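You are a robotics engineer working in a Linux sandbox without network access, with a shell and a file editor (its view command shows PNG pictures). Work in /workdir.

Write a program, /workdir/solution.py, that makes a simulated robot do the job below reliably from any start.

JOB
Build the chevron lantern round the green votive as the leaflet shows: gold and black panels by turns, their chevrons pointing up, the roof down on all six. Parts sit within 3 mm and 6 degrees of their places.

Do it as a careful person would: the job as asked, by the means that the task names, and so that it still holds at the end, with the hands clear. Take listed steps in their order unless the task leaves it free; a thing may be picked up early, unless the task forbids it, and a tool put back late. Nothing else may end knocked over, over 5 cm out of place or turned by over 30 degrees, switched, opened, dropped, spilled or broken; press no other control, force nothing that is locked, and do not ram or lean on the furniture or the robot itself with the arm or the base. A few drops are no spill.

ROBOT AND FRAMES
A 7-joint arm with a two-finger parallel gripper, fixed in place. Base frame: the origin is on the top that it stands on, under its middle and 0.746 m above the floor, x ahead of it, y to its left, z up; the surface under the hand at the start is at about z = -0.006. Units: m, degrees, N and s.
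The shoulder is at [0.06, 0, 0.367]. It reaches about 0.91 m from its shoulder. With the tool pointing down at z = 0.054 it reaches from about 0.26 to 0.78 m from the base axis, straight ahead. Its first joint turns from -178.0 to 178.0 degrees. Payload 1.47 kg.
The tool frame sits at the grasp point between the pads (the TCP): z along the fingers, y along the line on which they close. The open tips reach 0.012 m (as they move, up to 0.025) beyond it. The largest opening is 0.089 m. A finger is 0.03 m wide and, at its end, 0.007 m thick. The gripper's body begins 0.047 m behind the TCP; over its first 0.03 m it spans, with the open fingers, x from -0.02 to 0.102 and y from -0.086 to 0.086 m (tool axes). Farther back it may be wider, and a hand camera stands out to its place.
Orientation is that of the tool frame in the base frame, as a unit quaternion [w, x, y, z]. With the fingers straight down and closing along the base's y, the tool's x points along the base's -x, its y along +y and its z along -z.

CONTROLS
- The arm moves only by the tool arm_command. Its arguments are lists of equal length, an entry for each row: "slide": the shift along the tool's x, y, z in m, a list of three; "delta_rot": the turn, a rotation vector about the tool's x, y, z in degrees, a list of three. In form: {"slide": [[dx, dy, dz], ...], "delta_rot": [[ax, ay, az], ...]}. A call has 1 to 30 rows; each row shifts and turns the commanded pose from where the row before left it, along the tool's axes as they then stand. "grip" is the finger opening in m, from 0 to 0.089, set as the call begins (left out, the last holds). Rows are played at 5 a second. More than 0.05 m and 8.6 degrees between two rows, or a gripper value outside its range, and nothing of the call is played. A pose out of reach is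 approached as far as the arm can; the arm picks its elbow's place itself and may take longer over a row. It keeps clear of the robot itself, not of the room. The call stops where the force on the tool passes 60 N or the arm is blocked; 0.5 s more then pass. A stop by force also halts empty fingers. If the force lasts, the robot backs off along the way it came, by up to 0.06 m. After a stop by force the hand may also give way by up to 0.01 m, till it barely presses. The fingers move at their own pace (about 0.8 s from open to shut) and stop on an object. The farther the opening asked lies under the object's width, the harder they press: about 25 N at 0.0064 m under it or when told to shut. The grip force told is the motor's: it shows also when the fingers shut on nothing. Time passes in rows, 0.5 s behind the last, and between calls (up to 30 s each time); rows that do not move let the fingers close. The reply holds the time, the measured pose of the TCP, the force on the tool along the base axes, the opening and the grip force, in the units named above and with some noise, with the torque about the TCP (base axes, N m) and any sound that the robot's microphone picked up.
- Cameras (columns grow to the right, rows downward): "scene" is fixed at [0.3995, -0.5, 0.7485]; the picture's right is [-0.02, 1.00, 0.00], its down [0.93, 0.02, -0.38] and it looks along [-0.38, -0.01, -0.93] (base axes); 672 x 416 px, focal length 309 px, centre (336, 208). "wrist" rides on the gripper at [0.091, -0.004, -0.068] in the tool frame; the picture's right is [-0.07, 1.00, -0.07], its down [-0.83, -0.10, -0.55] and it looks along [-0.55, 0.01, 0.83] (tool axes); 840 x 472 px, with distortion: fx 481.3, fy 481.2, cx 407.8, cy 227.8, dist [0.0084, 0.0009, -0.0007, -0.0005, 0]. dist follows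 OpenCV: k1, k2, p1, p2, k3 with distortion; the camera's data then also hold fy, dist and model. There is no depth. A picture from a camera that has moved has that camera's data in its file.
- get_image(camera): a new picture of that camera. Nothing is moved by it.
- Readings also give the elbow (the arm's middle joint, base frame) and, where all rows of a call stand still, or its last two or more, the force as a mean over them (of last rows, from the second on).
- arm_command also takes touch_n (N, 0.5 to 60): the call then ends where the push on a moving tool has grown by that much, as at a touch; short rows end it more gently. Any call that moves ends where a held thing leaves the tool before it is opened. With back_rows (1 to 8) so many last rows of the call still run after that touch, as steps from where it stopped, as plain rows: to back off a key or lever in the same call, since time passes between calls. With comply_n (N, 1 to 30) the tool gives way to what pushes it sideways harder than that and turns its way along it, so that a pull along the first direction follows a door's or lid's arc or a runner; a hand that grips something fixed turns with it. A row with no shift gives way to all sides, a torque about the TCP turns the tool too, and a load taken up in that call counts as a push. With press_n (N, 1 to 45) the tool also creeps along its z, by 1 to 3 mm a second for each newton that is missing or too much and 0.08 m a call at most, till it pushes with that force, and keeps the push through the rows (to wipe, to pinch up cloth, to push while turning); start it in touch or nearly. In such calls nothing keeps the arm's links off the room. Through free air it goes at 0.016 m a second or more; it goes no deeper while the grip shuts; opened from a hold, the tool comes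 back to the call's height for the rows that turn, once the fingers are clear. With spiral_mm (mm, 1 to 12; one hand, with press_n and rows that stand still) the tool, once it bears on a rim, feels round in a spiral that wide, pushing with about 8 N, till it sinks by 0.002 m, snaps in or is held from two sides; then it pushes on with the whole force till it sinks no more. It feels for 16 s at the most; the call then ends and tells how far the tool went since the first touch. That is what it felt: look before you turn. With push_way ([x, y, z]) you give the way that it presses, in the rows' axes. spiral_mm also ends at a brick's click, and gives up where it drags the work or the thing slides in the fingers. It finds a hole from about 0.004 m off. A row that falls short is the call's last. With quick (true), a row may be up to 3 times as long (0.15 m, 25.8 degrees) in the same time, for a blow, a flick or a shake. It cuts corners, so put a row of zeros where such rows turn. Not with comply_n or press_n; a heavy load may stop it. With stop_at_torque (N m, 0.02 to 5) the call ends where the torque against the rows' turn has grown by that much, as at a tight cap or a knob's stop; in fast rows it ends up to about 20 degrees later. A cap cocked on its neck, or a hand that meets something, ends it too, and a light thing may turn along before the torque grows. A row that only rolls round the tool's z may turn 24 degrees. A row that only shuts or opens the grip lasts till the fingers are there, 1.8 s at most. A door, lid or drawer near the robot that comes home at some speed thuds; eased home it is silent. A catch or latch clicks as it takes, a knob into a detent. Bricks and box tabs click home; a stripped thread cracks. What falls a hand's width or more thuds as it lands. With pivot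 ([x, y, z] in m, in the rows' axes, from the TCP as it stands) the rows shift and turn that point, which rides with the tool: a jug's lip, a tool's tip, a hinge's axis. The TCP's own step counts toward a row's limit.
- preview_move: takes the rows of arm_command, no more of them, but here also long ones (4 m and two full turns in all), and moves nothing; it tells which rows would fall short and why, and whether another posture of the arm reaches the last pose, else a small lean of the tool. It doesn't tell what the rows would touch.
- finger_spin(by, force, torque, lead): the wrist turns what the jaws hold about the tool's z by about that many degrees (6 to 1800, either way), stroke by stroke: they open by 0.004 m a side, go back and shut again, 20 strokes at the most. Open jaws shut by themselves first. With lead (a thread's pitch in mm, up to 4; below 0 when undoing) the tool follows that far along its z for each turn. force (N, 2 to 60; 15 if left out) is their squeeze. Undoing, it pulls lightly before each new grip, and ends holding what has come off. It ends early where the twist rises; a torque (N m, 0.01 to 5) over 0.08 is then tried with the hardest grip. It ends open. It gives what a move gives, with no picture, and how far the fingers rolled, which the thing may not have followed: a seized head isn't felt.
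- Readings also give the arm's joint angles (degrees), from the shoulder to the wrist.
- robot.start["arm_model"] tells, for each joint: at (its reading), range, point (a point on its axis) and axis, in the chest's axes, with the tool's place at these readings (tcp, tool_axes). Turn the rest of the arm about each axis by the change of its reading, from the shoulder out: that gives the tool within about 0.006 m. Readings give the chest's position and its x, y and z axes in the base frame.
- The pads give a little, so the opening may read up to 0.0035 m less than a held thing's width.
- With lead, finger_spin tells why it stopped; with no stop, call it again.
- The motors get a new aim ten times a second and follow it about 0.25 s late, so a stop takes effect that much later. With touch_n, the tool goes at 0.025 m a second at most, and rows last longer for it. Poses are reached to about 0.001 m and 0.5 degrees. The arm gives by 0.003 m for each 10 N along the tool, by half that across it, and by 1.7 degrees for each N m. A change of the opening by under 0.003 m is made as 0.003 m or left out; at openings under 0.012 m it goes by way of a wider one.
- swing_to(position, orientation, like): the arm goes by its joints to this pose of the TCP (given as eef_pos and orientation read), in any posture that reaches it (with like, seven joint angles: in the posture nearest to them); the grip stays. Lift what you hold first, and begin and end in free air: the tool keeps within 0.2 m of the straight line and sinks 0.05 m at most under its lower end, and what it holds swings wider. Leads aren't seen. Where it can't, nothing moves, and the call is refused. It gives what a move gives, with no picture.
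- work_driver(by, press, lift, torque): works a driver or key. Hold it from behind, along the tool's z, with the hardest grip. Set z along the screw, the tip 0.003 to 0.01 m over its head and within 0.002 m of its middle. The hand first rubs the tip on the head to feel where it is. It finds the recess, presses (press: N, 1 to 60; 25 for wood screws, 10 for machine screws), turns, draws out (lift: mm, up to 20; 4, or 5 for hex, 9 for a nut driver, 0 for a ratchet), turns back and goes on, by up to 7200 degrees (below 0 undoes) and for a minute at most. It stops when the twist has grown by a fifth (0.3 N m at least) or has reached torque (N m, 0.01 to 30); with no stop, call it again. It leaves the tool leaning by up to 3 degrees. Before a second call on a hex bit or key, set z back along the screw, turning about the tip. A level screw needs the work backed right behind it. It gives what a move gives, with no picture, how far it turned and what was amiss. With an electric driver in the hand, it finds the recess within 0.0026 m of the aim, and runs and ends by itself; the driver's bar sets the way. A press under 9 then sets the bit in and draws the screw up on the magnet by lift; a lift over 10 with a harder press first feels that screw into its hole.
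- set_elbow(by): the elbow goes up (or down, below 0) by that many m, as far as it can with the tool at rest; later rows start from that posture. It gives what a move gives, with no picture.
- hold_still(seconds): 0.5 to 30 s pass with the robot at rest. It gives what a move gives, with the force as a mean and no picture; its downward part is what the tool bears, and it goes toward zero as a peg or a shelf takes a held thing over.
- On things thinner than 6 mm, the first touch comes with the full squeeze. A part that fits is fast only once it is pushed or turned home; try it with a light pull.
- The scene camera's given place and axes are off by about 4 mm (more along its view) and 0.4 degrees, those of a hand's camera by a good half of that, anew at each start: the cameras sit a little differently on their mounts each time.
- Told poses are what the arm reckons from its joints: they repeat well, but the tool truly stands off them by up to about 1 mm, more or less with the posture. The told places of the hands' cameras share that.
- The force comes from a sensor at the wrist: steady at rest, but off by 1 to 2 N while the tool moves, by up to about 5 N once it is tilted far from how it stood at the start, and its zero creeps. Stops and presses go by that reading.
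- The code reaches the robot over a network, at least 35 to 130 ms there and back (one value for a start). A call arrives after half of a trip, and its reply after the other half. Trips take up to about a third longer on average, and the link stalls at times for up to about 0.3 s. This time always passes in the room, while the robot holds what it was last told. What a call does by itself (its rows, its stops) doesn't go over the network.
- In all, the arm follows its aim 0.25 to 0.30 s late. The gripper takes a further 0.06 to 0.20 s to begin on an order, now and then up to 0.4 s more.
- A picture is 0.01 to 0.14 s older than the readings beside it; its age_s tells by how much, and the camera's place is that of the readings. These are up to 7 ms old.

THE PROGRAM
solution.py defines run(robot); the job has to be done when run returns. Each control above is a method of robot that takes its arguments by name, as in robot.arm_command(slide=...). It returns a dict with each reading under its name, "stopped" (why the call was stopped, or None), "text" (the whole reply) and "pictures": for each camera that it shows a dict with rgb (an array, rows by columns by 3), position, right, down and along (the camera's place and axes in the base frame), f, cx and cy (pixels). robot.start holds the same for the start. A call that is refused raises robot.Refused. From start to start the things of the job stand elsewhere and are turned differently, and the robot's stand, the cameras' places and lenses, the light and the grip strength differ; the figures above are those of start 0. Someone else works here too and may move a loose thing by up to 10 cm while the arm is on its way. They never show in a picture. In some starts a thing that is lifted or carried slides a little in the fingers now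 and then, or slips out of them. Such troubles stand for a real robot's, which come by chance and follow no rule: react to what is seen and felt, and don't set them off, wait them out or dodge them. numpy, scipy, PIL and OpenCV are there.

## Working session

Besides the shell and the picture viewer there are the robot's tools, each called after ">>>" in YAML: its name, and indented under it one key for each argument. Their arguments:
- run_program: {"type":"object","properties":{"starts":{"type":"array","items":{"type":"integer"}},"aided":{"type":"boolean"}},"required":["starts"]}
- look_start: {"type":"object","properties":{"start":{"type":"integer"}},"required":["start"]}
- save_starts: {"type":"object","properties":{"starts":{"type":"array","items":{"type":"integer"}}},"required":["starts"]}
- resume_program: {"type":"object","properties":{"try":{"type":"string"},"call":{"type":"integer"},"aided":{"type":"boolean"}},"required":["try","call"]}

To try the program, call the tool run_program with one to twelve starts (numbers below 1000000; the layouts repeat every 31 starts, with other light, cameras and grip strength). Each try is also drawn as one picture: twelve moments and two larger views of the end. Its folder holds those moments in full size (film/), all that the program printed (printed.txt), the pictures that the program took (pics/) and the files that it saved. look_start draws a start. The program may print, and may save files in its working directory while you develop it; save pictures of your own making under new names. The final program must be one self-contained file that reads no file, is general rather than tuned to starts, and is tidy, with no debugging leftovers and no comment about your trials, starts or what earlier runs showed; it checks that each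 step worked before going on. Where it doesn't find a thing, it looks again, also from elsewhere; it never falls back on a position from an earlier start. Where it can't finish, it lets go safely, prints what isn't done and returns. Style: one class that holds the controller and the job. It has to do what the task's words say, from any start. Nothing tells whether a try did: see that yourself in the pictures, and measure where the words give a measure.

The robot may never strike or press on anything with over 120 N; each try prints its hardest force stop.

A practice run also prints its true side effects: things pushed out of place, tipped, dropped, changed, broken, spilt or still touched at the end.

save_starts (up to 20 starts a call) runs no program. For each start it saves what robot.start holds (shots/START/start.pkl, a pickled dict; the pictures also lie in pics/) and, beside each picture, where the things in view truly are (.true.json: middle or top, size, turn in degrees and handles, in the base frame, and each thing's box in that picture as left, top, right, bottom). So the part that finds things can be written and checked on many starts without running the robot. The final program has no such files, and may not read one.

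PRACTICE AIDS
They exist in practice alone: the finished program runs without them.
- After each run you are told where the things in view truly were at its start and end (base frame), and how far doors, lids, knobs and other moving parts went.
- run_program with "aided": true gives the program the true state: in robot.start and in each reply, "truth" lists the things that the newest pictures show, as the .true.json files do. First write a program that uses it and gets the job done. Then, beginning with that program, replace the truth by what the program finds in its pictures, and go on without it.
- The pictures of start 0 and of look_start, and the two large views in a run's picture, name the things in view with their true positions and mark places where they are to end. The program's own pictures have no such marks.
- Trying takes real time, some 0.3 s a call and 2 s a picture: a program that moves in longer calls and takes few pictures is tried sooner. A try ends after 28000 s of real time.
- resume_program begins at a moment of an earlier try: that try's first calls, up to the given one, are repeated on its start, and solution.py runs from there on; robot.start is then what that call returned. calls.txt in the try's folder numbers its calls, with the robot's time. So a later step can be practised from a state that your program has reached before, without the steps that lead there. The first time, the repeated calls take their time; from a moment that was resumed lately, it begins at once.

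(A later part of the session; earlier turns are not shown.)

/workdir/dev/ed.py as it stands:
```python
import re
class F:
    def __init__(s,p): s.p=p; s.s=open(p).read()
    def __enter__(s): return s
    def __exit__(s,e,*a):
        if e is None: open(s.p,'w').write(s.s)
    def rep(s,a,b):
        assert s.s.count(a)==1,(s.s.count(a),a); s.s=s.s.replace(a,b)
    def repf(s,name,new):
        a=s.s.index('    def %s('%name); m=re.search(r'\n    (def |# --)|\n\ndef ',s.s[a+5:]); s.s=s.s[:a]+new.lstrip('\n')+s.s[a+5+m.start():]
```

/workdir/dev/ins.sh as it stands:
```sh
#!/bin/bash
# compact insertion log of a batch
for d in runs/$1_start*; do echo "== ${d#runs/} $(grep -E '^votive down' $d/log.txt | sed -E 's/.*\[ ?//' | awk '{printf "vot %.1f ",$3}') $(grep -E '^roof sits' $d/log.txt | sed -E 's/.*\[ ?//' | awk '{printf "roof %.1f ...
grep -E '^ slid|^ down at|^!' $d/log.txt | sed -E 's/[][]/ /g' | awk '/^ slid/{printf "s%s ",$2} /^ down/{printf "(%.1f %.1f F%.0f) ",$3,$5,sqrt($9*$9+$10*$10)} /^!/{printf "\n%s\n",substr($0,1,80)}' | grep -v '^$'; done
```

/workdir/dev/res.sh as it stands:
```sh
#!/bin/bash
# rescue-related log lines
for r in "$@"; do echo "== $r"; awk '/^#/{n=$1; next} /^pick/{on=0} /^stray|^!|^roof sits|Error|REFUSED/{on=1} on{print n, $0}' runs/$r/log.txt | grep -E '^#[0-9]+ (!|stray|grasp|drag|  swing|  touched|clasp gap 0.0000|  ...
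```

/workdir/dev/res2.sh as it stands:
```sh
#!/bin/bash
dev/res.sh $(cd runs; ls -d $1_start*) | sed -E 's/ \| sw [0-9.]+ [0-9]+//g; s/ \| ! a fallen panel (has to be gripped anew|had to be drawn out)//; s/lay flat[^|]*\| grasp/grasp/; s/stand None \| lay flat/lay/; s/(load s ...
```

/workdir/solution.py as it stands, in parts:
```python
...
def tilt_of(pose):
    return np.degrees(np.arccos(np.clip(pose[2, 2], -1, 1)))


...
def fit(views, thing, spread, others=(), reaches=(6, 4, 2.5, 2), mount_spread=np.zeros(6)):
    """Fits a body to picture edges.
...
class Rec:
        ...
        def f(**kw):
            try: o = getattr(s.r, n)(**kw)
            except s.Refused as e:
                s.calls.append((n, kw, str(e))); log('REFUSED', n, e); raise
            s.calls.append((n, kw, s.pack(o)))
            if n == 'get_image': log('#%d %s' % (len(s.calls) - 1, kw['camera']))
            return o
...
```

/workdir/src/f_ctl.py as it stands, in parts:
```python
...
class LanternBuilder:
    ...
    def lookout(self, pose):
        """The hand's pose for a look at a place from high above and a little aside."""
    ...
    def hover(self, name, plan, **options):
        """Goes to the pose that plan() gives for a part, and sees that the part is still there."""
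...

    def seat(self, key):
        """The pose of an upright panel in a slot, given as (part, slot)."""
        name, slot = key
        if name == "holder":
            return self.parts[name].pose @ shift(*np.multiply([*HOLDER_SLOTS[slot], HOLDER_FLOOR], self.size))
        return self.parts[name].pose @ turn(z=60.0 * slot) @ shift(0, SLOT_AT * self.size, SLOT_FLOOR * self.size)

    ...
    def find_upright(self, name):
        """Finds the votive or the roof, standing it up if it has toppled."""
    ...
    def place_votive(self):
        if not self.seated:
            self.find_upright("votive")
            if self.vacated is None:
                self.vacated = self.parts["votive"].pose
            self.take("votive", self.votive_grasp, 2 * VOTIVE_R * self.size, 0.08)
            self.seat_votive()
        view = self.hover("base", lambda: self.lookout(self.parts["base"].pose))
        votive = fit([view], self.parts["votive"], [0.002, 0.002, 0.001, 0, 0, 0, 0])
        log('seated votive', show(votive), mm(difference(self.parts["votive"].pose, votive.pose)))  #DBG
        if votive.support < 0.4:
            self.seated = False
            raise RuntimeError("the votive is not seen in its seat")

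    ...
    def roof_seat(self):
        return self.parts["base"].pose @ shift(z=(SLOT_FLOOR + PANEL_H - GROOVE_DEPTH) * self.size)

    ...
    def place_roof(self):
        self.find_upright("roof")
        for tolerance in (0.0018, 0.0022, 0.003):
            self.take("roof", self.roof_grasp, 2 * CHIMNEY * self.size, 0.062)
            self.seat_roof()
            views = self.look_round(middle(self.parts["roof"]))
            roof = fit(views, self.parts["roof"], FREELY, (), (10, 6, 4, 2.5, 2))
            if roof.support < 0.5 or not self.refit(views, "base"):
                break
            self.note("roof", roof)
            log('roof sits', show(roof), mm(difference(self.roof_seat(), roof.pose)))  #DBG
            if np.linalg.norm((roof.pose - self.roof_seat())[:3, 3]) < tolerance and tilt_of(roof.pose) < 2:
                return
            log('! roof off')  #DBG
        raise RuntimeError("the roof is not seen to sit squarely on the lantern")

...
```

>>> run_program:
  starts: [0,2,5,6,8,9]
  aided: true

```text
start 0: the program ran to its end; ended at 762 s after 330 calls; force stops 0; side effects: none; picture: runs/030_start0/film.png
truly, at the start (base frame, m): green votive middle [0.17, -0.257, 0.028], turned 17.0 degrees; gold chevron panel middle [0.35, -0.455, 0.06], turned 164.0 degrees; black chevron panel middle [0.416, -0.535, 0.06], turned 164.0 degrees; gold chevron panel middle [0.334, -0.512, 0.06], turned 164.0 degrees; black chevron panel middle [0.4, -0.592, 0.06], turned 164.0 degrees; gold chevron panel middle [0.432, -0.478, 0.06], turned 164.0 degrees; black chevron panel middle [0.318, -0.569, 0.06], turned 164.0 degrees; lantern roof middle [-0.086, -0.379, 0.027], turned 25.0 degrees; lantern base middle [0.207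, -0.43, 0.005], turned 140.0 degrees; lantern leaflet middle [0.052, -0.7, 0.12], turned 142.0 degrees; panel holder middle [0.376, -0.521, 0.006], turned 164.0 degrees
truly, at the end (base frame, m): green votive middle [0.208, -0.429, 0.038], turned 13.0 degrees; gold chevron panel middle [0.26, -0.437, 0.06], turned 80.0 degrees; black chevron panel middle [0.225, -0.476, 0.06], turned 20.0 degrees; gold chevron panel middle [0.175, -0.466, 0.06], turned 139.0 degrees; black chevron panel middle [0.161, -0.419, 0.06], turned 79.0 degrees; gold chevron panel middle [0.192, -0.381, 0.06], turned 20.0 degrees; black chevron panel middle [0.241, -0.39, 0.06], turned 139.0 degrees; lantern roof middle [-0.186, -0.352, 0.031], turned 1.0 degrees; lantern base middle [0.208, -0.428, 0.005], turned 139.0 degrees; panel holder middle [0.376, -0.521, 0.006], turned 164.0 degrees

start 2: the program ran to its end; ended at 471 s after 243 calls; force stops 0; side effects: none; picture: runs/030_start2/film.png
truly, at the start (base frame, m): green votive middle [0.689, -0.033, 0.031], turned 29.0 degrees; gold chevron panel middle [0.352, 0.178, 0.06], turned -8.0 degrees; black chevron panel middle [0.359, 0.232, 0.06], turned -8.0 degrees; gold chevron panel middle [0.438, 0.22, 0.06], turned -8.0 degrees; black chevron panel middle [0.43, 0.166, 0.06], turned -8.0 degrees; gold chevron panel middle [0.367, 0.286, 0.06], turned -8.0 degrees; black chevron panel middle [0.446, 0.275, 0.06], turned -8.0 degrees; lantern roof middle [0.838, 0.11, 0.03], turned 158.0 degrees; panel holder middle [0.399, 0.224, 0.01], turned -8.0 degrees; pump stem middle [0.224, 0.274, 0.074], turned 16.0 degrees; lantern base middle [0.671, 0.09, 0.01], turned 18.0 degrees; pump head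 middle [0.145, 0.163, 0.01], turned -7.0 degrees; pump holder middle [0.195, 0.266, 0.027], turned 16.0 degrees
truly, at the end (base frame, m): green votive middle [0.672, 0.091, 0.04], turned 40.0 degrees; black chevron panel middle [0.702, 0.125, 0.06], turned -42.0 degrees; black chevron panel middle [0.686, 0.046, 0.06], turned 18.0 degrees; gold chevron panel middle [0.64, 0.056, 0.06], turned -42.0 degrees; black chevron panel middle [0.625, 0.101, 0.06], turned 78.0 degrees; lantern roof middle [0.67, 0.091, 0.135], turned 138.0 degrees; lantern base middle [0.671, 0.091, 0.01], turned 18.0 degrees; panel holder middle [0.399, 0.224, 0.01], turned -8.0 degrees; lantern leaflet middle [0.699, 0.405, 0.125], turned -1.0 degrees

start 5: the program ran to its end; ended at 726 s after 311 calls; force stops 0; side effects: none; picture: runs/030_start5/film.png
truly, at the start (base frame, m): green votive middle [0.541, 0.497, 0.032], turned 108.0 degrees; gold chevron panel middle [0.178, 0.447, 0.063], turned 24.0 degrees; black chevron panel middle [0.257, 0.481, 0.063], turned 24.0 degrees; gold chevron panel middle [0.304, 0.373, 0.063], turned 24.0 degrees; black chevron panel middle [0.28, 0.427, 0.063], turned 24.0 degrees; gold chevron panel middle [0.202, 0.393, 0.063], turned 24.0 degrees; black chevron panel middle [0.225, 0.339, 0.063], turned 24.0 degrees; lantern roof middle [0.517, 0.696, 0.031], turned 178.0 degrees; pump stem middle [-0.044, 0.449, 0.076], turned 58.0 degrees; panel holder middle [0.242, 0.408, 0.01], turned 24.0 degrees; pump head middle [0.048, 0.338, 0.009], turned 32.0 degrees; pump stem middle [-0.078, 0.394, 0.076], turned 58.0 degrees; pump holder middle [-0.061, 0.421, 0.027], turned 58.0 degrees; lantern base middle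 [0.391, 0.583, 0.009], turned 68.0 degrees; lantern leaflet middle [0.109, 0.78, 0.13], turned 36.0 degrees
truly, at the end (base frame, m): green votive middle [0.378, 0.558, 0.042], turned 117.0 degrees; gold chevron panel middle [0.371, 0.607, 0.063], turned 8.0 degrees; black chevron panel middle [0.332, 0.578, 0.063], turned 68.0 degrees; gold chevron panel middle [0.338, 0.527, 0.063], turned 128.0 degrees; black chevron panel middle [0.384, 0.509, 0.063], turned 8.0 degrees; gold chevron panel middle [0.426, 0.539, 0.063], turned 68.0 degrees; black chevron panel middle [0.417, 0.588, 0.063], turned 128.0 degrees; lantern roof middle [0.593, 0.817, 0.034], turned 154.0 degrees; panel holder middle [0.242, 0.408, 0.01], turned 24.0 degrees; pump stem middle [-0.044, 0.449, 0.076], turned 58.0 degrees; pump stem middle [-0.078, 0.394, 0.076], turned 58.0 degrees; pump head middle [0.048, 0.338, 0.009], turned 32.0 degrees; lantern base middle [0.378, 0.559, 0.009], turned 68.0 degrees

start 6: the program ran to its end; ended at 670 s after 320 calls; force stops 0; side effects: none; picture: runs/030_start6/film.png
truly, at the start (base frame, m): green votive middle [0.784, 0.021, 0.031], turned 116.0 degrees; gold chevron panel middle [0.416, 0.218, 0.059], turned -24.0 degrees; black chevron panel middle [0.394, 0.168, 0.059], turned -24.0 degrees; gold chevron panel middle [0.466, 0.136, 0.059], turned -24.0 degrees; black chevron panel middle [0.488, 0.185, 0.059], turned -24.0 degrees; gold chevron panel middle [0.438, 0.267, 0.059], turned -24.0 degrees; black chevron panel middle [0.51, 0.235, 0.059], turned -24.0 degrees; lantern roof middle [0.871, 0.176, 0.03], turned -72.0 degrees; lantern base middle [0.582, 0.082, 0.009], turned 16.0 degrees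; panel holder middle [0.451, 0.199, 0.01], turned -24.0 degrees; lantern leaflet middle [0.548, 0.391, 0.124], turned -12.0 degrees; pump head middle [0.22, 0.121, 0.01], turned -8.0 degrees; pump stem middle [0.251, 0.31, 0.078], turned -9.0 degrees
truly, at the end (base frame, m): green votive middle [0.582, 0.082, 0.039], turned 124.0 degrees; gold chevron panel middle [0.625, 0.071, 0.059], turned 76.0 degrees; black chevron panel middle [0.612, 0.115, 0.059], turned -44.0 degrees; gold chevron panel middle [0.549, 0.049, 0.059], turned -44.0 degrees; black chevron panel middle [0.594, 0.038, 0.059], turned 16.0 degrees; gold chevron panel middle [0.568, 0.127, 0.059], turned 16.0 degrees; black chevron panel middle [0.536, 0.094, 0.059], turned 76.0 degrees; lantern roof middle [0.725, 0.058, 0.033], turned -168.0 degrees; lantern base middle [0.581, 0.082, 0.009], turned 16.0 degrees

start 8: the program ran to its end; ended at 801 s after 344 calls; force stops 0; side effects: none; picture: runs/030_start8/film.png
truly, at the start (base frame, m): green votive middle [0.664, -0.062, 0.027], turned -147.0 degrees; gold chevron panel middle [0.343, 0.086, 0.055], turned -27.0 degrees; black chevron panel middle [0.319, 0.039, 0.055], turned -27.0 degrees; gold chevron panel middle [0.251, 0.073, 0.055], turned -27.0 degrees; black chevron panel middle [0.228, 0.026, 0.055], turned -27.0 degrees; gold chevron panel middle [0.296, -0.008, 0.055], turned -27.0 degrees; black chevron panel middle [0.274, 0.12, 0.055], turned -27.0 degrees; lantern roof middle [0.751, 0.078, 0.026], turned -44.0 degrees; lantern base middle [0.517, 0.016, 0.007], turned -43.0 degrees; panel holder middle [0.284, 0.054, 0.007], turned -27.0 degrees; lantern leaflet middle [0.504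, 0.363, 0.126], turned -15.0 degrees
truly, at the end (base frame, m): green votive middle [0.516, 0.017, 0.036], turned -140.0 degrees; gold chevron panel middle [0.502, 0.061, 0.055], turned 17.0 degrees; black chevron panel middle [0.472, 0.027, 0.055], turned 77.0 degrees; gold chevron panel middle [0.558, 0.007, 0.055], turned 77.0 degrees; black chevron panel middle [0.545, 0.049, 0.055], turned -43.0 degrees; gold chevron panel middle [0.485, -0.016, 0.055], turned -43.0 degrees; black chevron panel middle [0.53, -0.027, 0.055], turned 17.0 degrees; lantern roof middle [0.692, 0.032, 0.029], turned -148.0 degrees; lantern base middle [0.516, 0.017, 0.007], turned -43.0 degrees; lantern leaflet middle [0.504, 0.363, 0.126], turned -15.0 degrees; panel holder middle [0.284, 0.054, 0.007], turned -27.0 degrees

start 9: the program ran to its end; ended at 725 s after 316 calls; force stops 0; side effects: none; picture: runs/030_start9/film.png
truly, at the start (base frame, m): green votive middle [0.449, -0.255, 0.022], turned -138.0 degrees; gold chevron panel middle [0.332, -0.054, 0.05], turned -49.0 degrees; black chevron panel middle [0.282, 0.005, 0.05], turned -49.0 degrees; gold chevron panel middle [0.373, -0.019, 0.05], turned -49.0 degrees; black chevron panel middle [0.322, 0.039, 0.05], turned -49.0 degrees; gold chevron panel middle [0.292, -0.089, 0.05], turned -49.0 degrees; black chevron panel middle [0.242, -0.03, 0.05], turned -49.0 degrees; lantern roof middle [0.724, -0.119, 0.021], turned -96.0 degrees; panel holder middle [0.305, -0.026, 0.002], turned -49.0 degrees; lantern base middle [0.506, -0.103, 0.001], turned -36.0 degrees
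truly, at the end (base frame, m): green votive middle [0.507, -0.104, 0.031], turned -118.0 degrees; gold chevron panel middle [0.479, -0.14, 0.05], turned -36.0 degrees; black chevron panel middle [0.524, -0.146, 0.05], turned 24.0 degrees; gold chevron panel middle [0.486, -0.06, 0.05], turned 24.0 degrees; black chevron panel middle [0.46, -0.099, 0.05], turned -96.0 degrees; gold chevron panel middle [0.55, -0.108, 0.05], turned -96.0 degrees; black chevron panel middle [0.532, -0.068, 0.05], turned -36.0 degrees; lantern roof middle [0.716, -0.162, 0.024], turned -140.0 degrees; lantern base middle [0.506, -0.103, 0.001], turned -36.0 degrees; panel holder middle [0.305, -0.026, 0.002], turned -49.0 degrees
```

```bash
cd /workdir && dev/res2.sh 030 | cut -c1-200
```

```text
== 030_start0
137 ! place_roof practice drop roof 0.086
186 ! place_roof the roof was not found
234 ! place_roof the roof was not found
278 ! elbow aside [ 18.4 30.1 -105.3 128.5 32.5 64.3 86.4]
284 ! place_roof the roof was not found
326 ! place_roof the roof was not found | ! print Not done: putting on the roof
== 030_start2
135 ! place_roof practice drop roof 0.024
173 stray tilt 0 sup 0.85 [0.695 0.094 0.147] roll 0
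179 grasp edge lean 0 twist 9 then 0
199 load sup 0.67 | stand (None, 'lean 1 twist -1')
243 roof sits tilt 0 sup 0.88 [-0.92 0.18 -0.51 0.08 -0.12 -0.07] | ! print The lantern is built.
== 030_start5
19 ! not there votive
142 ! place_roof practice drop roof 0.080
177 ! elbow aside [ 159.2 28.2 -108.4 130.2 30.5 62.8 87.5]
189 ! place_roof the roof was not found
233 ! place_roof the roof was not found
270 ! place_roof the roof was not found
307 ! place_roof the roof was not found | ! print Not done: putting on the roof
== 030_start6
140 ! place_roof practice drop roof 0.086
182 stray tilt 130 sup 0.85 [0.725 0.06 0.031] roll 0
188 ! no grasp | ! place_roof the roof was not found
226 stray tilt 131 sup 0.82 [0.725 0.059 0.031] roll -0
232 ! no grasp | ! place_roof the roof was not found
267 stray tilt 131 sup 0.81 [0.725 0.059 0.031] roll -0
273 ! no grasp | ! place_roof the roof was not found
310 stray tilt 131 sup 0.80 [0.725 0.06 0.031] roll -0
316 ! no grasp | ! place_roof the roof was not found | ! print Not done: putting on the roof
== 030_start8
127 ! insertion failed ('base', 5) [ 0.7 -1.8 3.6 -0.32 1.67 0.24]
135 slid -0.4
149 ! place_roof practice drop roof 0.049
187 ! elbow aside [ 74.2 43.8 -94.1 116.6 45.8 73.9 79.2]
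201 ! place_roof the roof was not found
240 ! elbow aside [102.7 -51.7 -75.6 125.8 -50.8 78.1 -73.1]
246 ! place_roof the roof was not found
287 ! elbow aside [ 99.6 -43.4 -76.3 126.8 -44.4 72.2 -77.5]
293 ! place_roof the roof was not found
340 ! place_roof the roof was not found | ! print Not done: putting on the roof
== 030_start9
135 ! place_roof practice drop roof 0.058
179 ! elbow aside [ 119. -20.4 -126.3 106.6 -18.3 62.2 12.8]
183 ! place_roof the roof was not found
222 ! elbow aside [-106.9 -32.8 76.7 127.3 35.3 65.8 84.2]
228 ! place_roof the roof was not found
265 ! elbow aside [-145.7 -20.5 126.6 106.3 18.5 62.6 -12.9]
269 ! place_roof the roof was not found
306 ! elbow aside [ 76.8 -26.1 -75.2 128. -28.7 62.3 -89.4]
312 ! place_roof the roof was not found | ! print Not done: putting on the roof
```

```bash
cd /workdir && grep -n -B9 -A8 "insertion failed" runs/030_start8/log.txt | cut -c1-140; for r in 028_start32 028_start67; do echo == $r; sed -n '/roof lean/,$p' runs/$r/log.txt | grep -E "roof down|load|^!|roof sits|clasp|roof lean" | cut -c1-150 | uniq; done
```

```text
172-#123 wrist
173-  look t261 aim err [-0.61 0.04 -0.01 0.2 -0.03 -0.01] [ 9.8 -12.9 -11.3 173.9 10.3 37. 16.5]
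174-   panel holder 5 sup 0.83 seen 0.79 [-0.59 0.08 -0.1 2.56 -0.01 0.21]
175-clasp gap 0.0028 want 0.0027 [0.5 0. 0.2] [-0.23 0.27 0.09 0.16 0.19 -0.03] [ 9.8 -12.9 -11.2 174. 10.2 37. 16.5]
176-#127 wrist
177-  look t269 aim err [ 0.14 0.15 0.21 0.15 -0.04 -0.14] [ 6.3 26.8 -7. 108.7 19.2 60.7 31. ]
178-  refit base [515.8 16.1 -3.7] yaw 16.67 tilt 0.00 k 0.9590 sup 1.00 seen 0.10 rms 0.16 moved [ 0.08 0.05 0. 0. 0. -0.03]
179- slid 6.8 [ 0.4 -0.2 0.8]
180- down at [ 0.5 -1.84 11.18 -0.32 1.67 0.24] [ 0.3 -0.1 0.2] [ 6.8 29.6 -6.1 111. 19.7 54.1 30.4]
181:! insertion failed ('base', 5) [ 0.7 -1.8 3.6 -0.32 1.67 0.24]
182-#135 wrist
183-  look t283 aim err [-0.34 -0.04 -0.29 -0.13 -0.09 -0.06] [ 6.1 26.9 -6.6 108.4 18.8 61.1 31.5]
184-  refit base [515.7 16. -3.7] yaw 16.66 tilt 0.00 k 0.9590 sup 1.00 seen 0.10 rms 0.21 moved [-0.11 -0.11 -0. 0. 0. -0.01]
185- slid -0.4 [0.1 0. 0.9]
186- down at [ 0.06 -0.79 0.03 0.01 -0.09 0.18] [0.1 0. 0.5] [ 5.2 33.2 -5.3 108.8 20.5 54.5 29.2]
187-#143 wrist
188-  look t302 aim err [-0.03 -0.08 0.14 0.01 -0.15 -0.17] [ 5.6 25.3 -6.2 108.1 18.3 62.7 32.1]
189-  refit base [515.8 16.1 -3.7] yaw 16.73 tilt 0.00 k 0.9590 sup 0.91 seen 0.09 rms 0.41 moved [0.14 0.13 0. 0. 0. 0.07]
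== 028_start32
  roof lean 12 twist -1 flat -1
clasp gap 0.0387 want 0.0391 [-0.3 0.4 0.2] [-0.11 0.04 -0.1 0.18 0.16 -0.15] [-76.1 71.4 0.3 51.6 -0.2 44.8 0.4]
  load [ 243.5 -730.7 11.7] yaw 43.50 tilt 0.07 k 1.0862 sup 0.69 seen 0.65 rms 0.30 [ 0.39 0.22 -0.28 0.07 -0.18 0.05]
  load [ 133.3 -491.1 152.2] yaw 67.39 tilt 0.21 k 1.0862 sup 0.75 seen 0.65 rms 0.29 [ 0.06 0.05 0. 0.09 -0.07 -0. ]
roof down at [-0.75 -0.33 4.49 0.1 0.09 0.1 ] [-0.2 0.1 0.6] [-91.2 12. 8.2 132.3 10.5 25.7 -40.1]
! roof not down
  load [ 132.8 -491.8 147.3] yaw 67.45 tilt 0.20 k 1.0862 sup 0.76 seen 0.63 rms 0.28 [ 0.23 0. -5.03 -0.16 -0.14 0.08]
roof down at [-0.14 -0.19 -0.65 0.05 -0.18 0.19] [-0.1 0.2 0.3] [-90.1 12. 7.1 132.1 11. 25.9 -40.4]
roof sits [ 133.3 -492.7 105.7] yaw 67.58 tilt 0.06 k 1.0862 sup 0.80 seen 1.00 rms 0.40 [-0.2 -0.88 -0.4 0.05 0.03 60.28]
== 028_start67
  roof lean 32 twist 1 flat 1
clasp gap 0.0383 want 0.0388 [ 0.2 -0.7 -0.3] [-0.07 0.43 -0.01 -0.04 0.02 0.01] [53.8 81.5 6.5 41.5 -9.3 25.3 2.4]
  load [517.7 695.9 18.3] yaw 57.66 tilt 0.28 k 1.0789 sup 0.73 seen 0.69 rms 0.45 [ 0.2 -0.47 0.08 0.25 0.04 -0.17]
  load [376.1 558.3 154.1] yaw 67.70 tilt 0.33 k 1.0789 sup 0.82 seen 0.70 rms 0.40 [-0.22 -0.05 -2.74 -0.06 0.07 0. ]
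roof down at [ 0.23 0.4 -1.05 0.06 0.1 0.17] [-0.3 -0.3 -1.6] [ 46.5 29.4 12.9 118.4 -7.8 1.4 -4.1]
roof sits [375.3 559.9 109.5] yaw 67.91 tilt 0.09 k 1.0789 sup 0.85 seen 0.97 rms 0.41 [-1.23 1.06 -1.28 -0.02 0.09 60.21]
! roof off
  roof lean 0 twist 7 flat 7
clasp gap 0.0383 want 0.0388 [ 0.1 -0.2 -0.1] [-0.13 -0.15 0.06 -0.19 -0.11 0.13] [ 46.3 44.5 20.1 79.9 -16.7 58.6 2.1]
  load [375.8 559.8 129.9] yaw 67.72 tilt 0.17 k 1.0789 sup 0.71 seen 0.72 rms 0.44 [ 0.31 -0.13 0.28 0.16 -0.16 -0.18]
  load [376.4 559.3 157.1] yaw 67.73 tilt 0.16 k 1.0789 sup 0.75 seen 0.72 rms 0.38 [ 0.01 -0.01 0.01 -0.02 0.01 0.02]
roof down at [0.6 0.42 5.3 0.23 0.03 0.01] [ 0.4 -0.4 -1.5] [ 46.3 44.2 20.2 79.4 -16.4 59.4 1.9]
! roof not down
  load [376.2 559.3 150.6] yaw 67.58 tilt 0.11 k 1.0789 sup 0.76 seen 0.72 rms 0.39 [-0.2 -0.15 -6.12 -0.18 0.15 -0.16]
roof down at [ 0.37 -0.16 -0.62 0.05 0.17 -0.15] [ 0.1 -0.4 -1.5] [ 46.3 44.2 20.1 79.4 -16.3 59.4 1.8]
roof sits [376.9 560.1 109.7] yaw 67.80 tilt 0.08 k 1.0789 sup 0.81 seen 0.96 rms 0.51 [ 0.03 0.99 -1.09 -0.07 0.05 60.09]
```

```bash
cd /workdir && python3 - <<'E'
import sys; sys.path.insert(0,'dev')
from ed import F
with F('src/f_ctl.py') as f:
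    f.rep('''        self.find_upright("roof")
        for tolerance in (0.0018, 0.0022, 0.003):''','''        self.see_base()
        self.find_upright("roof")
        for tolerance in (0.002, 0.0025, 0.003):''')
    f.rep('''            if np.linalg.norm((roof.pose - self.roof_seat())[:3, 3]) < tolerance and tilt_of(roof.pose) < 2:
''','''            x, y, z = (roof.pose - self.roof_seat())[:3, 3]
            if np.linalg.norm([x, y, max(z, 0)]) < tolerance and tilt_of(roof.pose) < 2:
''')
    f.rep('''        view = self.hover("base", lambda: self.lookout(self.parts["base"].pose))
        votive = fit([view], self''','''        votive = fit([self.see_base()], self''')
    f.rep('''    def seat(self, key):''','''    def see_base(self):
        return self.hover("base", lambda: self.lookout(self.parts["base"].pose))

    def seat(self, key):''')
E
./mk.sh; cp solution.py dev/sol_031.py
```

```text
(no output)
```

>>> run_program:
  starts: [66,69,70,71,73,74,76,78,79,80,81,83]

```text
start 66: the program ran to its end; ended at 416 s after 211 calls; force stops 0; side effects: none; picture: runs/031_start66/film.png
truly, at the start (base frame, m): green votive middle [0.399, -0.492, 0.024], turned -161.0 degrees; gold chevron panel middle [0.469, -0.149, 0.054], turned -87.0 degrees; black chevron panel middle [0.526, -0.147, 0.054], turned -87.0 degrees; gold chevron panel middle [0.474, -0.232, 0.054], turned -87.0 degrees; black chevron panel middle [0.587, -0.226, 0.054], turned -87.0 degrees; gold chevron panel middle [0.583, -0.144, 0.054], turned -87.0 degrees; black chevron panel middle [0.53, -0.229, 0.054], turned -87.0 degrees; lantern roof middle [0.738, -0.486, 0.023], turned 128.0 degrees; pump stem middle [0.445, -0.012, 0.074], turned -38.0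 degrees; pump stem middle [0.392, 0.03, 0.074], turned -38.0 degrees; pump holder middle [0.418, 0.008, 0.021], turned -38.0 degrees; pump head middle [0.317, -0.057, 0.003], turned -81.0 degrees; pump head middle [0.276, 0.018, 0.003], turned -23.0 degrees; soap set leaflet middle [0.421, 0.338, 0.13], turned -52.0 degrees; panel holder middle [0.526, -0.188, 0.002], turned -87.0 degrees; pump collar middle [0.219, 0.082, 0.001], turned -83.0 degrees
truly, at the end (base frame, m): black chevron panel middle [0.57, -0.443, 0.054], turned 7.0 degrees; gold chevron panel middle [0.525, -0.424, 0.054], turned -53.0 degrees; black chevron panel middle [0.602, -0.366, 0.054], turned -53.0 degrees; gold chevron panel middle [0.557, -0.347, 0.054], turned 7.0 degrees; black chevron panel middle [0.519, -0.376, 0.054], turned -113.0 degrees; lantern roof middle [0.564, -0.395, 0.131], turned 128.0 degrees; lantern base middle [0.564, -0.395, 0.002], turned -53.0 degrees; panel holder middle [0.526, -0.188, 0.002], turned -87.0 degrees; lantern leaflet middle [0.86, -0.307, 0.13], turned -56.0 degrees; pump stem middle [0.445, -0.012, 0.074], turned -38.0 degrees; pump stem middle [0.392, 0.03, 0.074], turned -38.0 degrees
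Setback: a part slipped out of the fingers
The lantern is built.

start 69: the program ran to its end; ended at 311 s after 153 calls; force stops 0; side effects: none; picture: runs/031_start69/film.png
truly, at the start (base frame, m): green votive middle [0.523, 0.045, 0.026], turned -51.0 degrees; gold chevron panel middle [0.264, 0.224, 0.058], turned 18.0 degrees; black chevron panel middle [0.164, 0.254, 0.058], turned 18.0 degrees; gold chevron panel middle [0.245, 0.281, 0.058], turned 18.0 degrees; black chevron panel middle [0.182, 0.198, 0.058], turned 18.0 degrees; gold chevron panel middle [0.145, 0.31, 0.058], turned 18.0 degrees; black chevron panel middle [0.227, 0.337, 0.058], turned 18.0 degrees; lantern roof middle [0.693, 0.37, 0.025], turned -2.0 degrees; lantern base middle [0.422, 0.208, 0.003], turned -4.0 degrees; panel holder middle [0.205, 0.265, 0.004], turned 18.0 degrees
truly, at the end (base frame, m): gold chevron panel middle [0.468, 0.229, 0.058], turned 116.0 degrees; black chevron panel middle [0.464, 0.179, 0.058], turned 56.0 degrees; gold chevron panel middle [0.38, 0.236, 0.058], turned 56.0 degrees; black chevron panel middle [0.426, 0.258, 0.058], turned -4.0 degrees; gold chevron panel middle [0.418, 0.157, 0.058], turned -4.0 degrees; black chevron panel middle [0.377, 0.185, 0.058], turned 116.0 degrees; lantern roof middle [0.422, 0.207, 0.138], turned -4.0 degrees; lantern base middle [0.422, 0.208, 0.003], turned -4.0 degrees; panel holder middle [0.205, 0.265, 0.004], turned 18.0 degrees
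The lantern is built.

start 70: the program ran to its end; ended at 401 s after 193 calls; force stops 0; side effects: none; picture: runs/031_start70/film.png
truly, at the start (base frame, m): green votive middle [0.664, -0.062, 0.027], turned -147.0 degrees; gold chevron panel middle [0.343, 0.086, 0.055], turned -27.0 degrees; black chevron panel middle [0.319, 0.039, 0.055], turned -27.0 degrees; gold chevron panel middle [0.251, 0.073, 0.055], turned -27.0 degrees; black chevron panel middle [0.228, 0.026, 0.055], turned -27.0 degrees; gold chevron panel middle [0.296, -0.008, 0.055], turned -27.0 degrees; black chevron panel middle [0.274, 0.12, 0.055], turned -27.0 degrees; lantern roof middle [0.751, 0.078, 0.026], turned -44.0 degrees; lantern base middle [0.517, 0.016, 0.007], turned -43.0 degrees
truly, at the end (base frame, m): green votive middle [0.517, 0.016, 0.036], turned -138.0 degrees; black chevron panel middle [0.473, 0.026, 0.055], turned 77.0 degrees; gold chevron panel middle [0.56, 0.006, 0.055], turned 77.0 degrees; black chevron panel middle [0.547, 0.049, 0.055], turned -43.0 degrees; gold chevron panel middle [0.485, -0.016, 0.055], turned -43.0 degrees; black chevron panel middle [0.529, -0.027, 0.055], turned 17.0 degrees; lantern roof middle [0.517, 0.016, 0.126], turned -43.0 degrees; lantern base middle [0.516, 0.016, 0.007], turned -43.0 degrees; panel holder middle [0.284, 0.054, 0.007], turned -26.0 degrees
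Setback: a part slipped out of the fingers
The lantern is built.

start 71: the program ran to its end; ended at 332 s after 170 calls; force stops 0; side effects: none; picture: runs/031_start71/film.png
truly, at the start (base frame, m): green votive middle [0.449, -0.255, 0.022], turned -138.0 degrees; gold chevron panel middle [0.332, -0.054, 0.05], turned -49.0 degrees; black chevron panel middle [0.282, 0.005, 0.05], turned -49.0 degrees; gold chevron panel middle [0.373, -0.019, 0.05], turned -49.0 degrees; black chevron panel middle [0.322, 0.039, 0.05], turned -49.0 degrees; gold chevron panel middle [0.292, -0.089, 0.05], turned -49.0 degrees; black chevron panel middle [0.242, -0.03, 0.05], turned -49.0 degrees; lantern roof middle [0.724, -0.119, 0.021], turned -96.0 degrees; kitchen scale middle [0.429, -0.768, 0.17], turned -138.0 degrees
truly, at the end (base frame, m): green votive middle [0.507, -0.102, 0.031], turned -119.0 degrees; black chevron panel middle [0.524, -0.143, 0.05], turned 23.0 degrees; gold chevron panel middle [0.489, -0.059, 0.05], turned 23.0 degrees; black chevron panel middle [0.461, -0.097, 0.05], turned -97.0 degrees; black chevron panel middle [0.534, -0.065, 0.05], turned -37.0 degrees; lantern roof middle [0.506, -0.101, 0.123], turned -97.0 degrees; lantern base middle [0.506, -0.102, 0.001], turned -37.0 degrees; panel holder middle [0.305, -0.026, 0.002], turned -49.0 degrees; lantern leaflet middle [0.733, 0.158, 0.116], turned -30.0 degrees; pump stem middle [0.259, 0.236, 0.079], turned -49.0 degrees
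Setback: a part slipped out of the fingers
The lantern is built.

start 73: the program ran to its end; ended at 313 s after 153 calls; force stops 0; side effects: none; picture: runs/031_start73/film.png
truly, at the start (base frame, m): green votive middle [0.65, 0.112, 0.028], turned 123.0 degrees; gold chevron panel middle [0.29, 0.254, 0.056], turned -23.0 degrees; black chevron panel middle [0.31, 0.302, 0.056], turned -23.0 degrees; gold chevron panel middle [0.379, 0.272, 0.056], turned -23.0 degrees; black chevron panel middle [0.331, 0.349, 0.056], turned -23.0 degrees; gold chevron panel middle [0.359, 0.225, 0.056], turned -23.0 degrees; black chevron panel middle [0.399, 0.319, 0.056], turned -23.0 degrees; lantern roof middle [0.677, 0.314, 0.027], turned 1.0 degrees; lantern leaflet middle [0.477, 0.502, 0.13], turned 1.0 degrees; panel holder middle [0.344, 0.285, 0.009], turned -23.0 degrees; lantern base middle [0.522, 0.17, 0.008], turned 27.0 degrees; pump stem middle [0.119, 0.357, 0.08], turned 32.0 degrees; pump stem middle [0.062, 0.322, 0.08], turned 32.0 degrees; pump holder middle [0.09, 0.339, 0.029], turned 32.0 degrees
truly, at the end (base frame, m): green votive middle [0.523, 0.17, 0.037], turned 133.0 degrees; gold chevron panel middle [0.566, 0.167, 0.056], turned 87.0 degrees; black chevron panel middle [0.546, 0.207, 0.056], turned -33.0 degrees; gold chevron panel middle [0.502, 0.209, 0.056], turned 27.0 degrees; black chevron panel middle [0.541, 0.13, 0.056], turned 27.0 degrees; gold chevron panel middle [0.498, 0.133, 0.056], turned -33.0 degrees; black chevron panel middle [0.478, 0.172, 0.056], turned 87.0 degrees; lantern roof middle [0.523, 0.17, 0.126], turned 27.0 degrees; lantern base middle [0.522, 0.17, 0.008], turned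 27.0 degrees; panel holder middle [0.344, 0.285, 0.009], turned -23.0 degrees; lantern leaflet middle [0.477, 0.502, 0.13], turned 1.0 degrees
The lantern is built.

start 74: the program ran to its end; ended at 320 s after 153 calls; force stops 0; side effects: none; picture: runs/031_start74/film.png
truly, at the start (base frame, m): green votive middle [0.635, -0.336, 0.031], turned -72.0 degrees; gold chevron panel middle [0.397, -0.025, 0.061], turned 11.0 degrees; black chevron panel middle [0.375, 0.089, 0.061], turned 11.0 degrees; gold chevron panel middle [0.458, 0.105, 0.061], turned 11.0 degrees; black chevron panel middle [0.48, -0.008, 0.061], turned 11.0 degrees; gold chevron panel middle [0.386, 0.032, 0.061], turned 11.0 degrees; black chevron panel middle [0.469, 0.048, 0.061], turned 11.0 degrees; lantern roof middle [0.85, -0.242, 0.03], turned -49.0 degrees; panel holder middle [0.428, 0.038, 0.009], turned 11.0 degrees; pump stem middle [0.293, 0.157, 0.085], turned -55.0 degrees; lantern base middle [0.618, -0.124, 0.008], turned -35.0 degrees; pump stem middle [0.252, 0.215, 0.085], turned -55.0 degrees; pump holder middle [0.272, 0.186, 0.03], turned -55.0 degrees; pump head middle [0.182, 0.122, 0.009], turned -68.0 degrees; lantern leaflet middle [0.816, 0.078, 0.134], turned -32.0 degrees
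truly, at the end (base frame, m): green votive middle [0.618, -0.124, 0.04], turned -55.0 degrees; gold chevron panel middle [0.589, -0.165, 0.061], turned -35.0 degrees; black chevron panel middle [0.645, -0.083, 0.061], turned -35.0 degrees; gold chevron panel middle [0.597, -0.08, 0.061], turned 25.0 degrees; black chevron panel middle [0.569, -0.119, 0.061], turned -95.0 degrees; black chevron panel middle [0.639, -0.169, 0.061], turned 25.0 degrees; lantern roof middle [0.618, -0.125, 0.14], turned -95.0 degrees; lantern base middle [0.618, -0.124, 0.008], turned -35.0 degrees; lantern leaflet middle [0.816, 0.078, 0.134], turned -32.0 degrees; panel holder middle [0.428, 0.038, 0.009], turned 11.0 degrees; pump stem middle [0.293, 0.157, 0.085], turned -55.0 degrees
The lantern is built.

start 76: the program ran to its end; ended at 763 s after 411 calls; force stops 0; side effects: none; picture: runs/031_start76/film.png
truly, at the start (base frame, m): green votive middle [0.653, 0.224, 0.03], turned 12.0 degrees; gold chevron panel middle [0.233, 0.308, 0.06], turned 4.0 degrees; black chevron panel middle [0.229, 0.365, 0.06], turned 4.0 degrees; gold chevron panel middle [0.308, 0.428, 0.06], turned 4.0 degrees; black chevron panel middle [0.225, 0.422, 0.06], turned 4.0 degrees; gold chevron panel middle [0.316, 0.314, 0.06], turned 4.0 degrees; black chevron panel middle [0.312, 0.371, 0.06], turned 4.0 degrees; lantern roof middle [0.655, 0.392, 0.029], turned 35.0 degrees; panel holder middle [0.271, 0.366, 0.009], turned 4.0 degrees; lantern base middle [0.475, 0.35, 0.008], turned -15.0 degrees; pump stem middle [0.035, 0.319, 0.08], turned 10.0 degrees; lantern leaflet middle [0.418, 0.6, 0.125], turned 11.0 degrees; pump stem middle [-0.028, 0.308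, 0.08], turned 10.0 degrees; pump head middle [0.02, 0.197, 0.009], turned 24.0 degrees; pump holder middle [0.003, 0.314, 0.028], turned 10.0 degrees
truly, at the end (base frame, m): green votive middle [0.476, 0.351, 0.04], turned 32.0 degrees; black chevron panel middle [0.488, 0.397, 0.06], turned -15.0 degrees; gold chevron panel middle [0.442, 0.385, 0.06], turned 45.0 degrees; black chevron panel middle [0.51, 0.316, 0.06], turned -135.0 degrees; gold chevron panel middle [0.463, 0.303, 0.06], turned -15.0 degrees; black chevron panel middle [0.428, 0.337, 0.06], turned 105.0 degrees; lantern roof middle [0.475, 0.349, 0.138], turned 45.0 degrees; lantern base middle [0.475, 0.35, 0.008], turned -15.0 degrees; panel holder middle [0.271, 0.366, 0.009], turned 4.0 degrees; lantern leaflet middle [0.418, 0.6, 0.125], turned 11.0 degrees
Setback: a part slipped out of the fingers
Setback: a part slipped out of the fingers
Setback: a part slipped out of the fingers
Setback: a fallen part has to be gripped anew
The lantern is built.

start 78: the program ran to its end; ended at 335 s after 162 calls; force stops 0; side effects: none; picture: runs/031_start78/film.png
truly, at the start (base frame, m): green votive middle [0.632, 0.048, 0.03], turned 42.0 degrees; gold chevron panel middle [0.32, 0.188, 0.059], turned 13.0 degrees; black chevron panel middle [0.332, 0.136, 0.059], turned 13.0 degrees; gold chevron panel middle [0.408, 0.153, 0.059], turned 13.0 degrees; black chevron panel middle [0.396, 0.205, 0.059], turned 13.0 degrees; gold chevron panel middle [0.308, 0.241, 0.059], turned 13.0 degrees; black chevron panel middle [0.384, 0.258, 0.059], turned 13.0 degrees; lantern roof middle [0.83, 0.33, 0.029], turned 115.0 degrees; lantern base middle [0.529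, 0.237, 0.009], turned 22.0 degrees; lantern leaflet middle [0.45, 0.462, 0.136], turned -5.0 degrees; panel holder middle [0.358, 0.194, 0.01], turned 13.0 degrees; pump head middle [0.188, 0.21, 0.01], turned 0.0 degrees; pump stem middle [0.13, 0.323, 0.077], turned -11.0 degrees
truly, at the end (base frame, m): green votive middle [0.529, 0.238, 0.039], turned 64.0 degrees; gold chevron panel middle [0.574, 0.231, 0.059], turned 82.0 degrees; gold chevron panel middle [0.512, 0.279, 0.059], turned 22.0 degrees; black chevron panel middle [0.546, 0.194, 0.059], turned 22.0 degrees; gold chevron panel middle [0.501, 0.2, 0.059], turned -38.0 degrees; black chevron panel middle [0.483, 0.243, 0.059], turned 82.0 degrees; lantern roof middle [0.528, 0.237, 0.132], turned 142.0 degrees; lantern leaflet middle [0.45, 0.462, 0.136], turned -5.0 degrees; lantern base middle [0.529, 0.237, 0.009], turned 22.0 degrees; panel holder middle [0.358, 0.195, 0.01], turned 13.0 degrees; pump stem middle [0.13, 0.323, 0.077], turned -11.0 degrees; pump head middle [0.188, 0.21, 0.01], turned 0.0 degrees; pump stem middle [0.068, 0.334, 0.077], turned -11.0 degrees
The lantern is built.

start 79: the program ran to its end; ended at 311 s after 155 calls; force stops 0; side effects: none; picture: runs/031_start79/film.png
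truly, at the start (base frame, m): green votive middle [0.313, -0.229, 0.024], turned -51.0 degrees; gold chevron panel middle [0.425, -0.52, 0.051], turned 149.0 degrees; black chevron panel middle [0.399, -0.564, 0.051], turned 149.0 degrees; gold chevron panel middle [0.335, -0.525, 0.051], turned 149.0 degrees; black chevron panel middle [0.361, -0.482, 0.051], turned 149.0 degrees; gold chevron panel middle [0.309, -0.569, 0.051], turned 149.0 degrees; black chevron panel middle [0.372, -0.608, 0.051], turned 149.0 degrees; lantern roof middle [0.174, -0.233, 0.023], turned 94.0 degrees; kitchen scale middle [0.831, -0.006, 0.173], turned -42.0 degrees
truly, at the end (base frame, m): gold chevron panel middle [0.224, -0.358, 0.051], turned 30.0 degrees; black chevron panel middle [0.268, -0.433, 0.051], turned 29.0 degrees; gold chevron panel middle [0.29, -0.396, 0.051], turned 90.0 degrees; black chevron panel middle [0.269, -0.358, 0.051], turned 150.0 degrees; gold chevron panel middle [0.224, -0.433, 0.051], turned 150.0 degrees; lantern roof middle [0.246, -0.396, 0.12], turned 89.0 degrees; lantern base middle [0.246, -0.396, 0.004], turned 150.0 degrees; panel holder middle [0.368, -0.543, 0.004], turned 149.0 degrees; lantern leaflet middle [-0.011, -0.474, 0.117], turned 105.0 degrees
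The lantern is built.

start 80: the program ran to its end; ended at 387 s after 209 calls; force stops 0; side effects: none; picture: runs/031_start80/film.png
truly, at the start (base frame, m): green votive middle [0.73, 0.16, 0.03], turned 85.0 degrees; gold chevron panel middle [0.389, 0.271, 0.057], turned -4.0 degrees; black chevron panel middle [0.392, 0.323, 0.057], turned -4.0 degrees; gold chevron panel middle [0.464, 0.266, 0.057], turned -4.0 degrees; black chevron panel middle [0.471, 0.375, 0.057], turned 176.0 degrees; gold chevron panel middle [0.396, 0.379, 0.057], turned -4.0 degrees; black chevron panel middle [0.468, 0.318, 0.057], turned 176.0 degrees; lantern roof middle [0.824, 0.36, 0.029], turned -3.0 degrees; panel holder middle [0.43, 0.323, 0.01], turned -4.0 degrees; pump stem middle [0.228, 0.379, 0.075], turned 3.0 degrees; lantern base middle [0.619, 0.34, 0.009], turned 10.0 degrees; pump stem middle [0.168, 0.378, 0.075], turned 3.0 degrees; pump head middle [0.183, 0.289, 0.01], turned 2.0 degrees
truly, at the end (base frame, m): gold chevron panel middle [0.649, 0.316, 0.057], turned 69.0 degrees; gold chevron panel middle [0.573, 0.304, 0.057], turned -51.0 degrees; black chevron panel middle [0.566, 0.348, 0.057], turned -111.0 degrees; gold chevron panel middle [0.601, 0.376, 0.057], turned 9.0 degrees; lantern roof middle [0.608, 0.332, 0.128], turned 9.0 degrees; lantern base middle [0.607, 0.332, 0.009], turned 9.0 degrees; panel holder middle [0.43, 0.323, 0.01], turned -4.0 degrees; lantern leaflet middle [0.647, 0.657, 0.133], turned 12.0 degrees; pump stem middle [0.228, 0.379, 0.075], turned 3.0 degrees; pump stem middle [0.168, 0.378, 0.075], turned 3.0 degrees; pump holder middle [0.199, 0.378, 0.027], turned 3.0 degrees
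Setback: a part slipped out of the fingers
Setback: the votive did not enter its seat
The lantern is built.

start 81: the program ran to its end; ended at 314 s after 153 calls; force stops 0; side effects: none; picture: runs/031_start81/film.png
truly, at the start (base frame, m): green votive middle [0.438, 0.127, 0.032], turned 88.0 degrees; gold chevron panel middle [0.624, -0.221, 0.063], turned 150.0 degrees; black chevron panel middle [0.654, -0.171, 0.063], turned 150.0 degrees; gold chevron panel middle [0.58, -0.128, 0.063], turned 150.0 degrees; black chevron panel middle [0.61, -0.077, 0.063], turned 150.0 degrees; gold chevron panel middle [0.551, -0.179, 0.063], turned 150.0 degrees; black chevron panel middle [0.683, -0.12, 0.063], turned 150.0 degrees; lantern roof middle [0.239, 0.083, 0.031], turned 47.0 degrees; lantern base middle [0.371, -0.053, 0.009], turned 110.0 degrees
truly, at the end (base frame, m): green votive middle [0.37, -0.052, 0.042], turned 60.0 degrees; gold chevron panel middle [0.332, -0.021, 0.063], turned -130.0 degrees; gold chevron panel middle [0.362, -0.102, 0.063], turned 170.0 degrees; black chevron panel middle [0.379, -0.004, 0.063], turned 170.0 degrees; gold chevron panel middle [0.418, -0.035, 0.063], turned 110.0 degrees; lantern roof middle [0.371, -0.053, 0.143], turned -10.0 degrees; lantern base middle [0.371, -0.053, 0.009], turned 110.0 degrees; lantern leaflet middle [0.333, -0.321, 0.134], turned 142.0 degrees; panel holder middle [0.618, -0.147, 0.01], turned 150.0 degrees
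The lantern is built.

start 83: the program ran to its end; ended at 304 s after 153 calls; force stops 0; side effects: none; picture: runs/031_start83/film.png
truly, at the start (base frame, m): green votive middle [0.476, 0.115, 0.029], turned -95.0 degrees; gold chevron panel middle [0.256, 0.321, 0.06], turned 21.0 degrees; black chevron panel middle [0.178, 0.292, 0.06], turned 21.0 degrees; gold chevron panel middle [0.277, 0.267, 0.06], turned 21.0 degrees; black chevron panel middle [0.218, 0.183, 0.06], turned 21.0 degrees; gold chevron panel middle [0.198, 0.237, 0.06], turned 21.0 degrees; black chevron panel middle [0.297, 0.213, 0.06], turned 21.0 degrees; lantern roof middle [0.645, 0.267, 0.028], turned -88.0 degrees; lantern base middle [0.476, 0.246, 0.007], turned -28.0 degrees; panel holder middle [0.238, 0.25, 0.007], turned 21.0 degrees
truly, at the end (base frame, m): gold chevron panel middle [0.45, 0.288, 0.06], turned 32.0 degrees; black chevron panel middle [0.502, 0.204, 0.06], turned 32.0 degrees; gold chevron panel middle [0.452, 0.203, 0.06], turned -28.0 degrees; black chevron panel middle [0.499, 0.29, 0.06], turned -28.0 degrees; gold chevron panel middle [0.526, 0.247, 0.06], turned 92.0 degrees; lantern roof middle [0.476, 0.245, 0.139], turned -88.0 degrees; lantern base middle [0.476, 0.246, 0.007], turned -28.0 degrees; panel holder middle [0.238, 0.25, 0.007], turned 21.0 degrees; lantern leaflet middle [0.426, 0.543, 0.125], turned 7.0 degrees
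The lantern is built.
```

```bash
cd /workdir && dev/ins.sh 031 | sed -E 's/\([^)]*\) //g' | cut -c1-110
```

```text
== 031_start66 vot -0.5  roof 0.5 0.1 0.2 
s5.3 s2.8 s-0.5 
! lost 178.0   0.5811 -0.2345 0.2529  stopped in row 5: the held thing left the 
! setback t178 place_panels a part slipped out of the fingers
s0.6 s3.4 s0.1 
== 031_start69 vot -1.4  roof -0.4 -0.4 -0.7 
s-0.6 s-0.6 s-0.3 s-0.2 s-1.1 s-0.0 
== 031_start70 vot -1.2  roof 0.3 -0.3 -0.1 
s-0.7 s-0.4 s-0.4 
! lost 171.1  0.3177 0.0367 0.2231  stopped in row 4: the held thing left the to
! setback t171 place_panels a part slipped out of the fingers
s4.3 s-0.3 s6.6 
! insertion failed  -0.2 -2.63 3.39 -0.29 1.25 0.19 
s2.0 
== 031_start71 vot -0.4  roof 0.2 0.1 -0.3 
s4.9 s0.4 s3.6 s-0.0 s0.2 s0.2 
! lost 273.8   0.7245 -0.1186 0.0772  stopped in row 4: the held thing left the 
! setback t274 place_roof a part slipped out of the fingers
== 031_start73 vot -1.8  roof 1.2 0.0 -0.3 
s-0.3 s-0.7 s-0.3 s-0.2 s-0.5 s-0.2 
== 031_start74 vot -1.6  roof -0.7 -1.2 0.1 
s-0.3 s-0.4 s20.4 s-0.6 s-0.7 s-0.0 
== 031_start76 vot -0.8  roof -1.4 -0.3 -0.2 
s-0.7 s5.2 s-0.1 
! lost 171.5  0.2255 0.419 0.2433  stopped in row 4: the held thing left the too
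! setback t172 place_panels a part slipped out of the fingers
! lost 288.2  0.6407 0.1479 0.0784  the held thing left the tool; the commanded 
! setback t288 place_panels a part slipped out of the fingers
! lost 393.7  0.6116 0.1976 0.1706  the held thing left the tool; the commanded 
! setback t394 place_panels a part slipped out of the fingers
! setback t504 place_panels a fallen part has to be gripped anew
s0.7 s-0.4 s-0.5 
! insertion failed   0.64 0.07 -12.09 0.06 0. 0.01 
s3.6 
== 031_start78 vot -0.5  roof -1.1 0.3 -0.6 
s-0.3 s-0.2 s5.0 s5.9 s-0.4 s2.2 
! elbow aside   92.4 49.7 -92.8 111.4 50.9 78.5 77.4 
== 031_start79 vot -0.5  roof -0.8 -0.3 -0.6 
s4.3 
! elbow aside   55.9 -5.8 -122.3 144.9 -9.1 32.2 90.8 
s-0.5 s-0.5 s-0.5 s-0.5 s2.2 
== 031_start80 vot -8.3 vot -0.8  roof 0.8 -0.3 0.1 
! lost 48.1  0.7259 0.1645 0.2053  stopped in row 5: the held thing left the too
! setback t48 place_votive a part slipped out of the fingers
! setback t78 place_votive the votive did not enter its seat
s-0.6 s-0.5 s-0.5 s-0.4 s-0.6 s8.7 
== 031_start81 vot -3.2  roof 0.2 -0.6 -0.1 
s-0.2 s0.2 s-0.2 s0.2 s-0.2 s-0.1 
== 031_start83 vot -1.2  roof -0.5 -0.6 -0.1 
s-0.6 s-1.1 s-0.5 s-0.6 s-0.2 s-0.1 
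```

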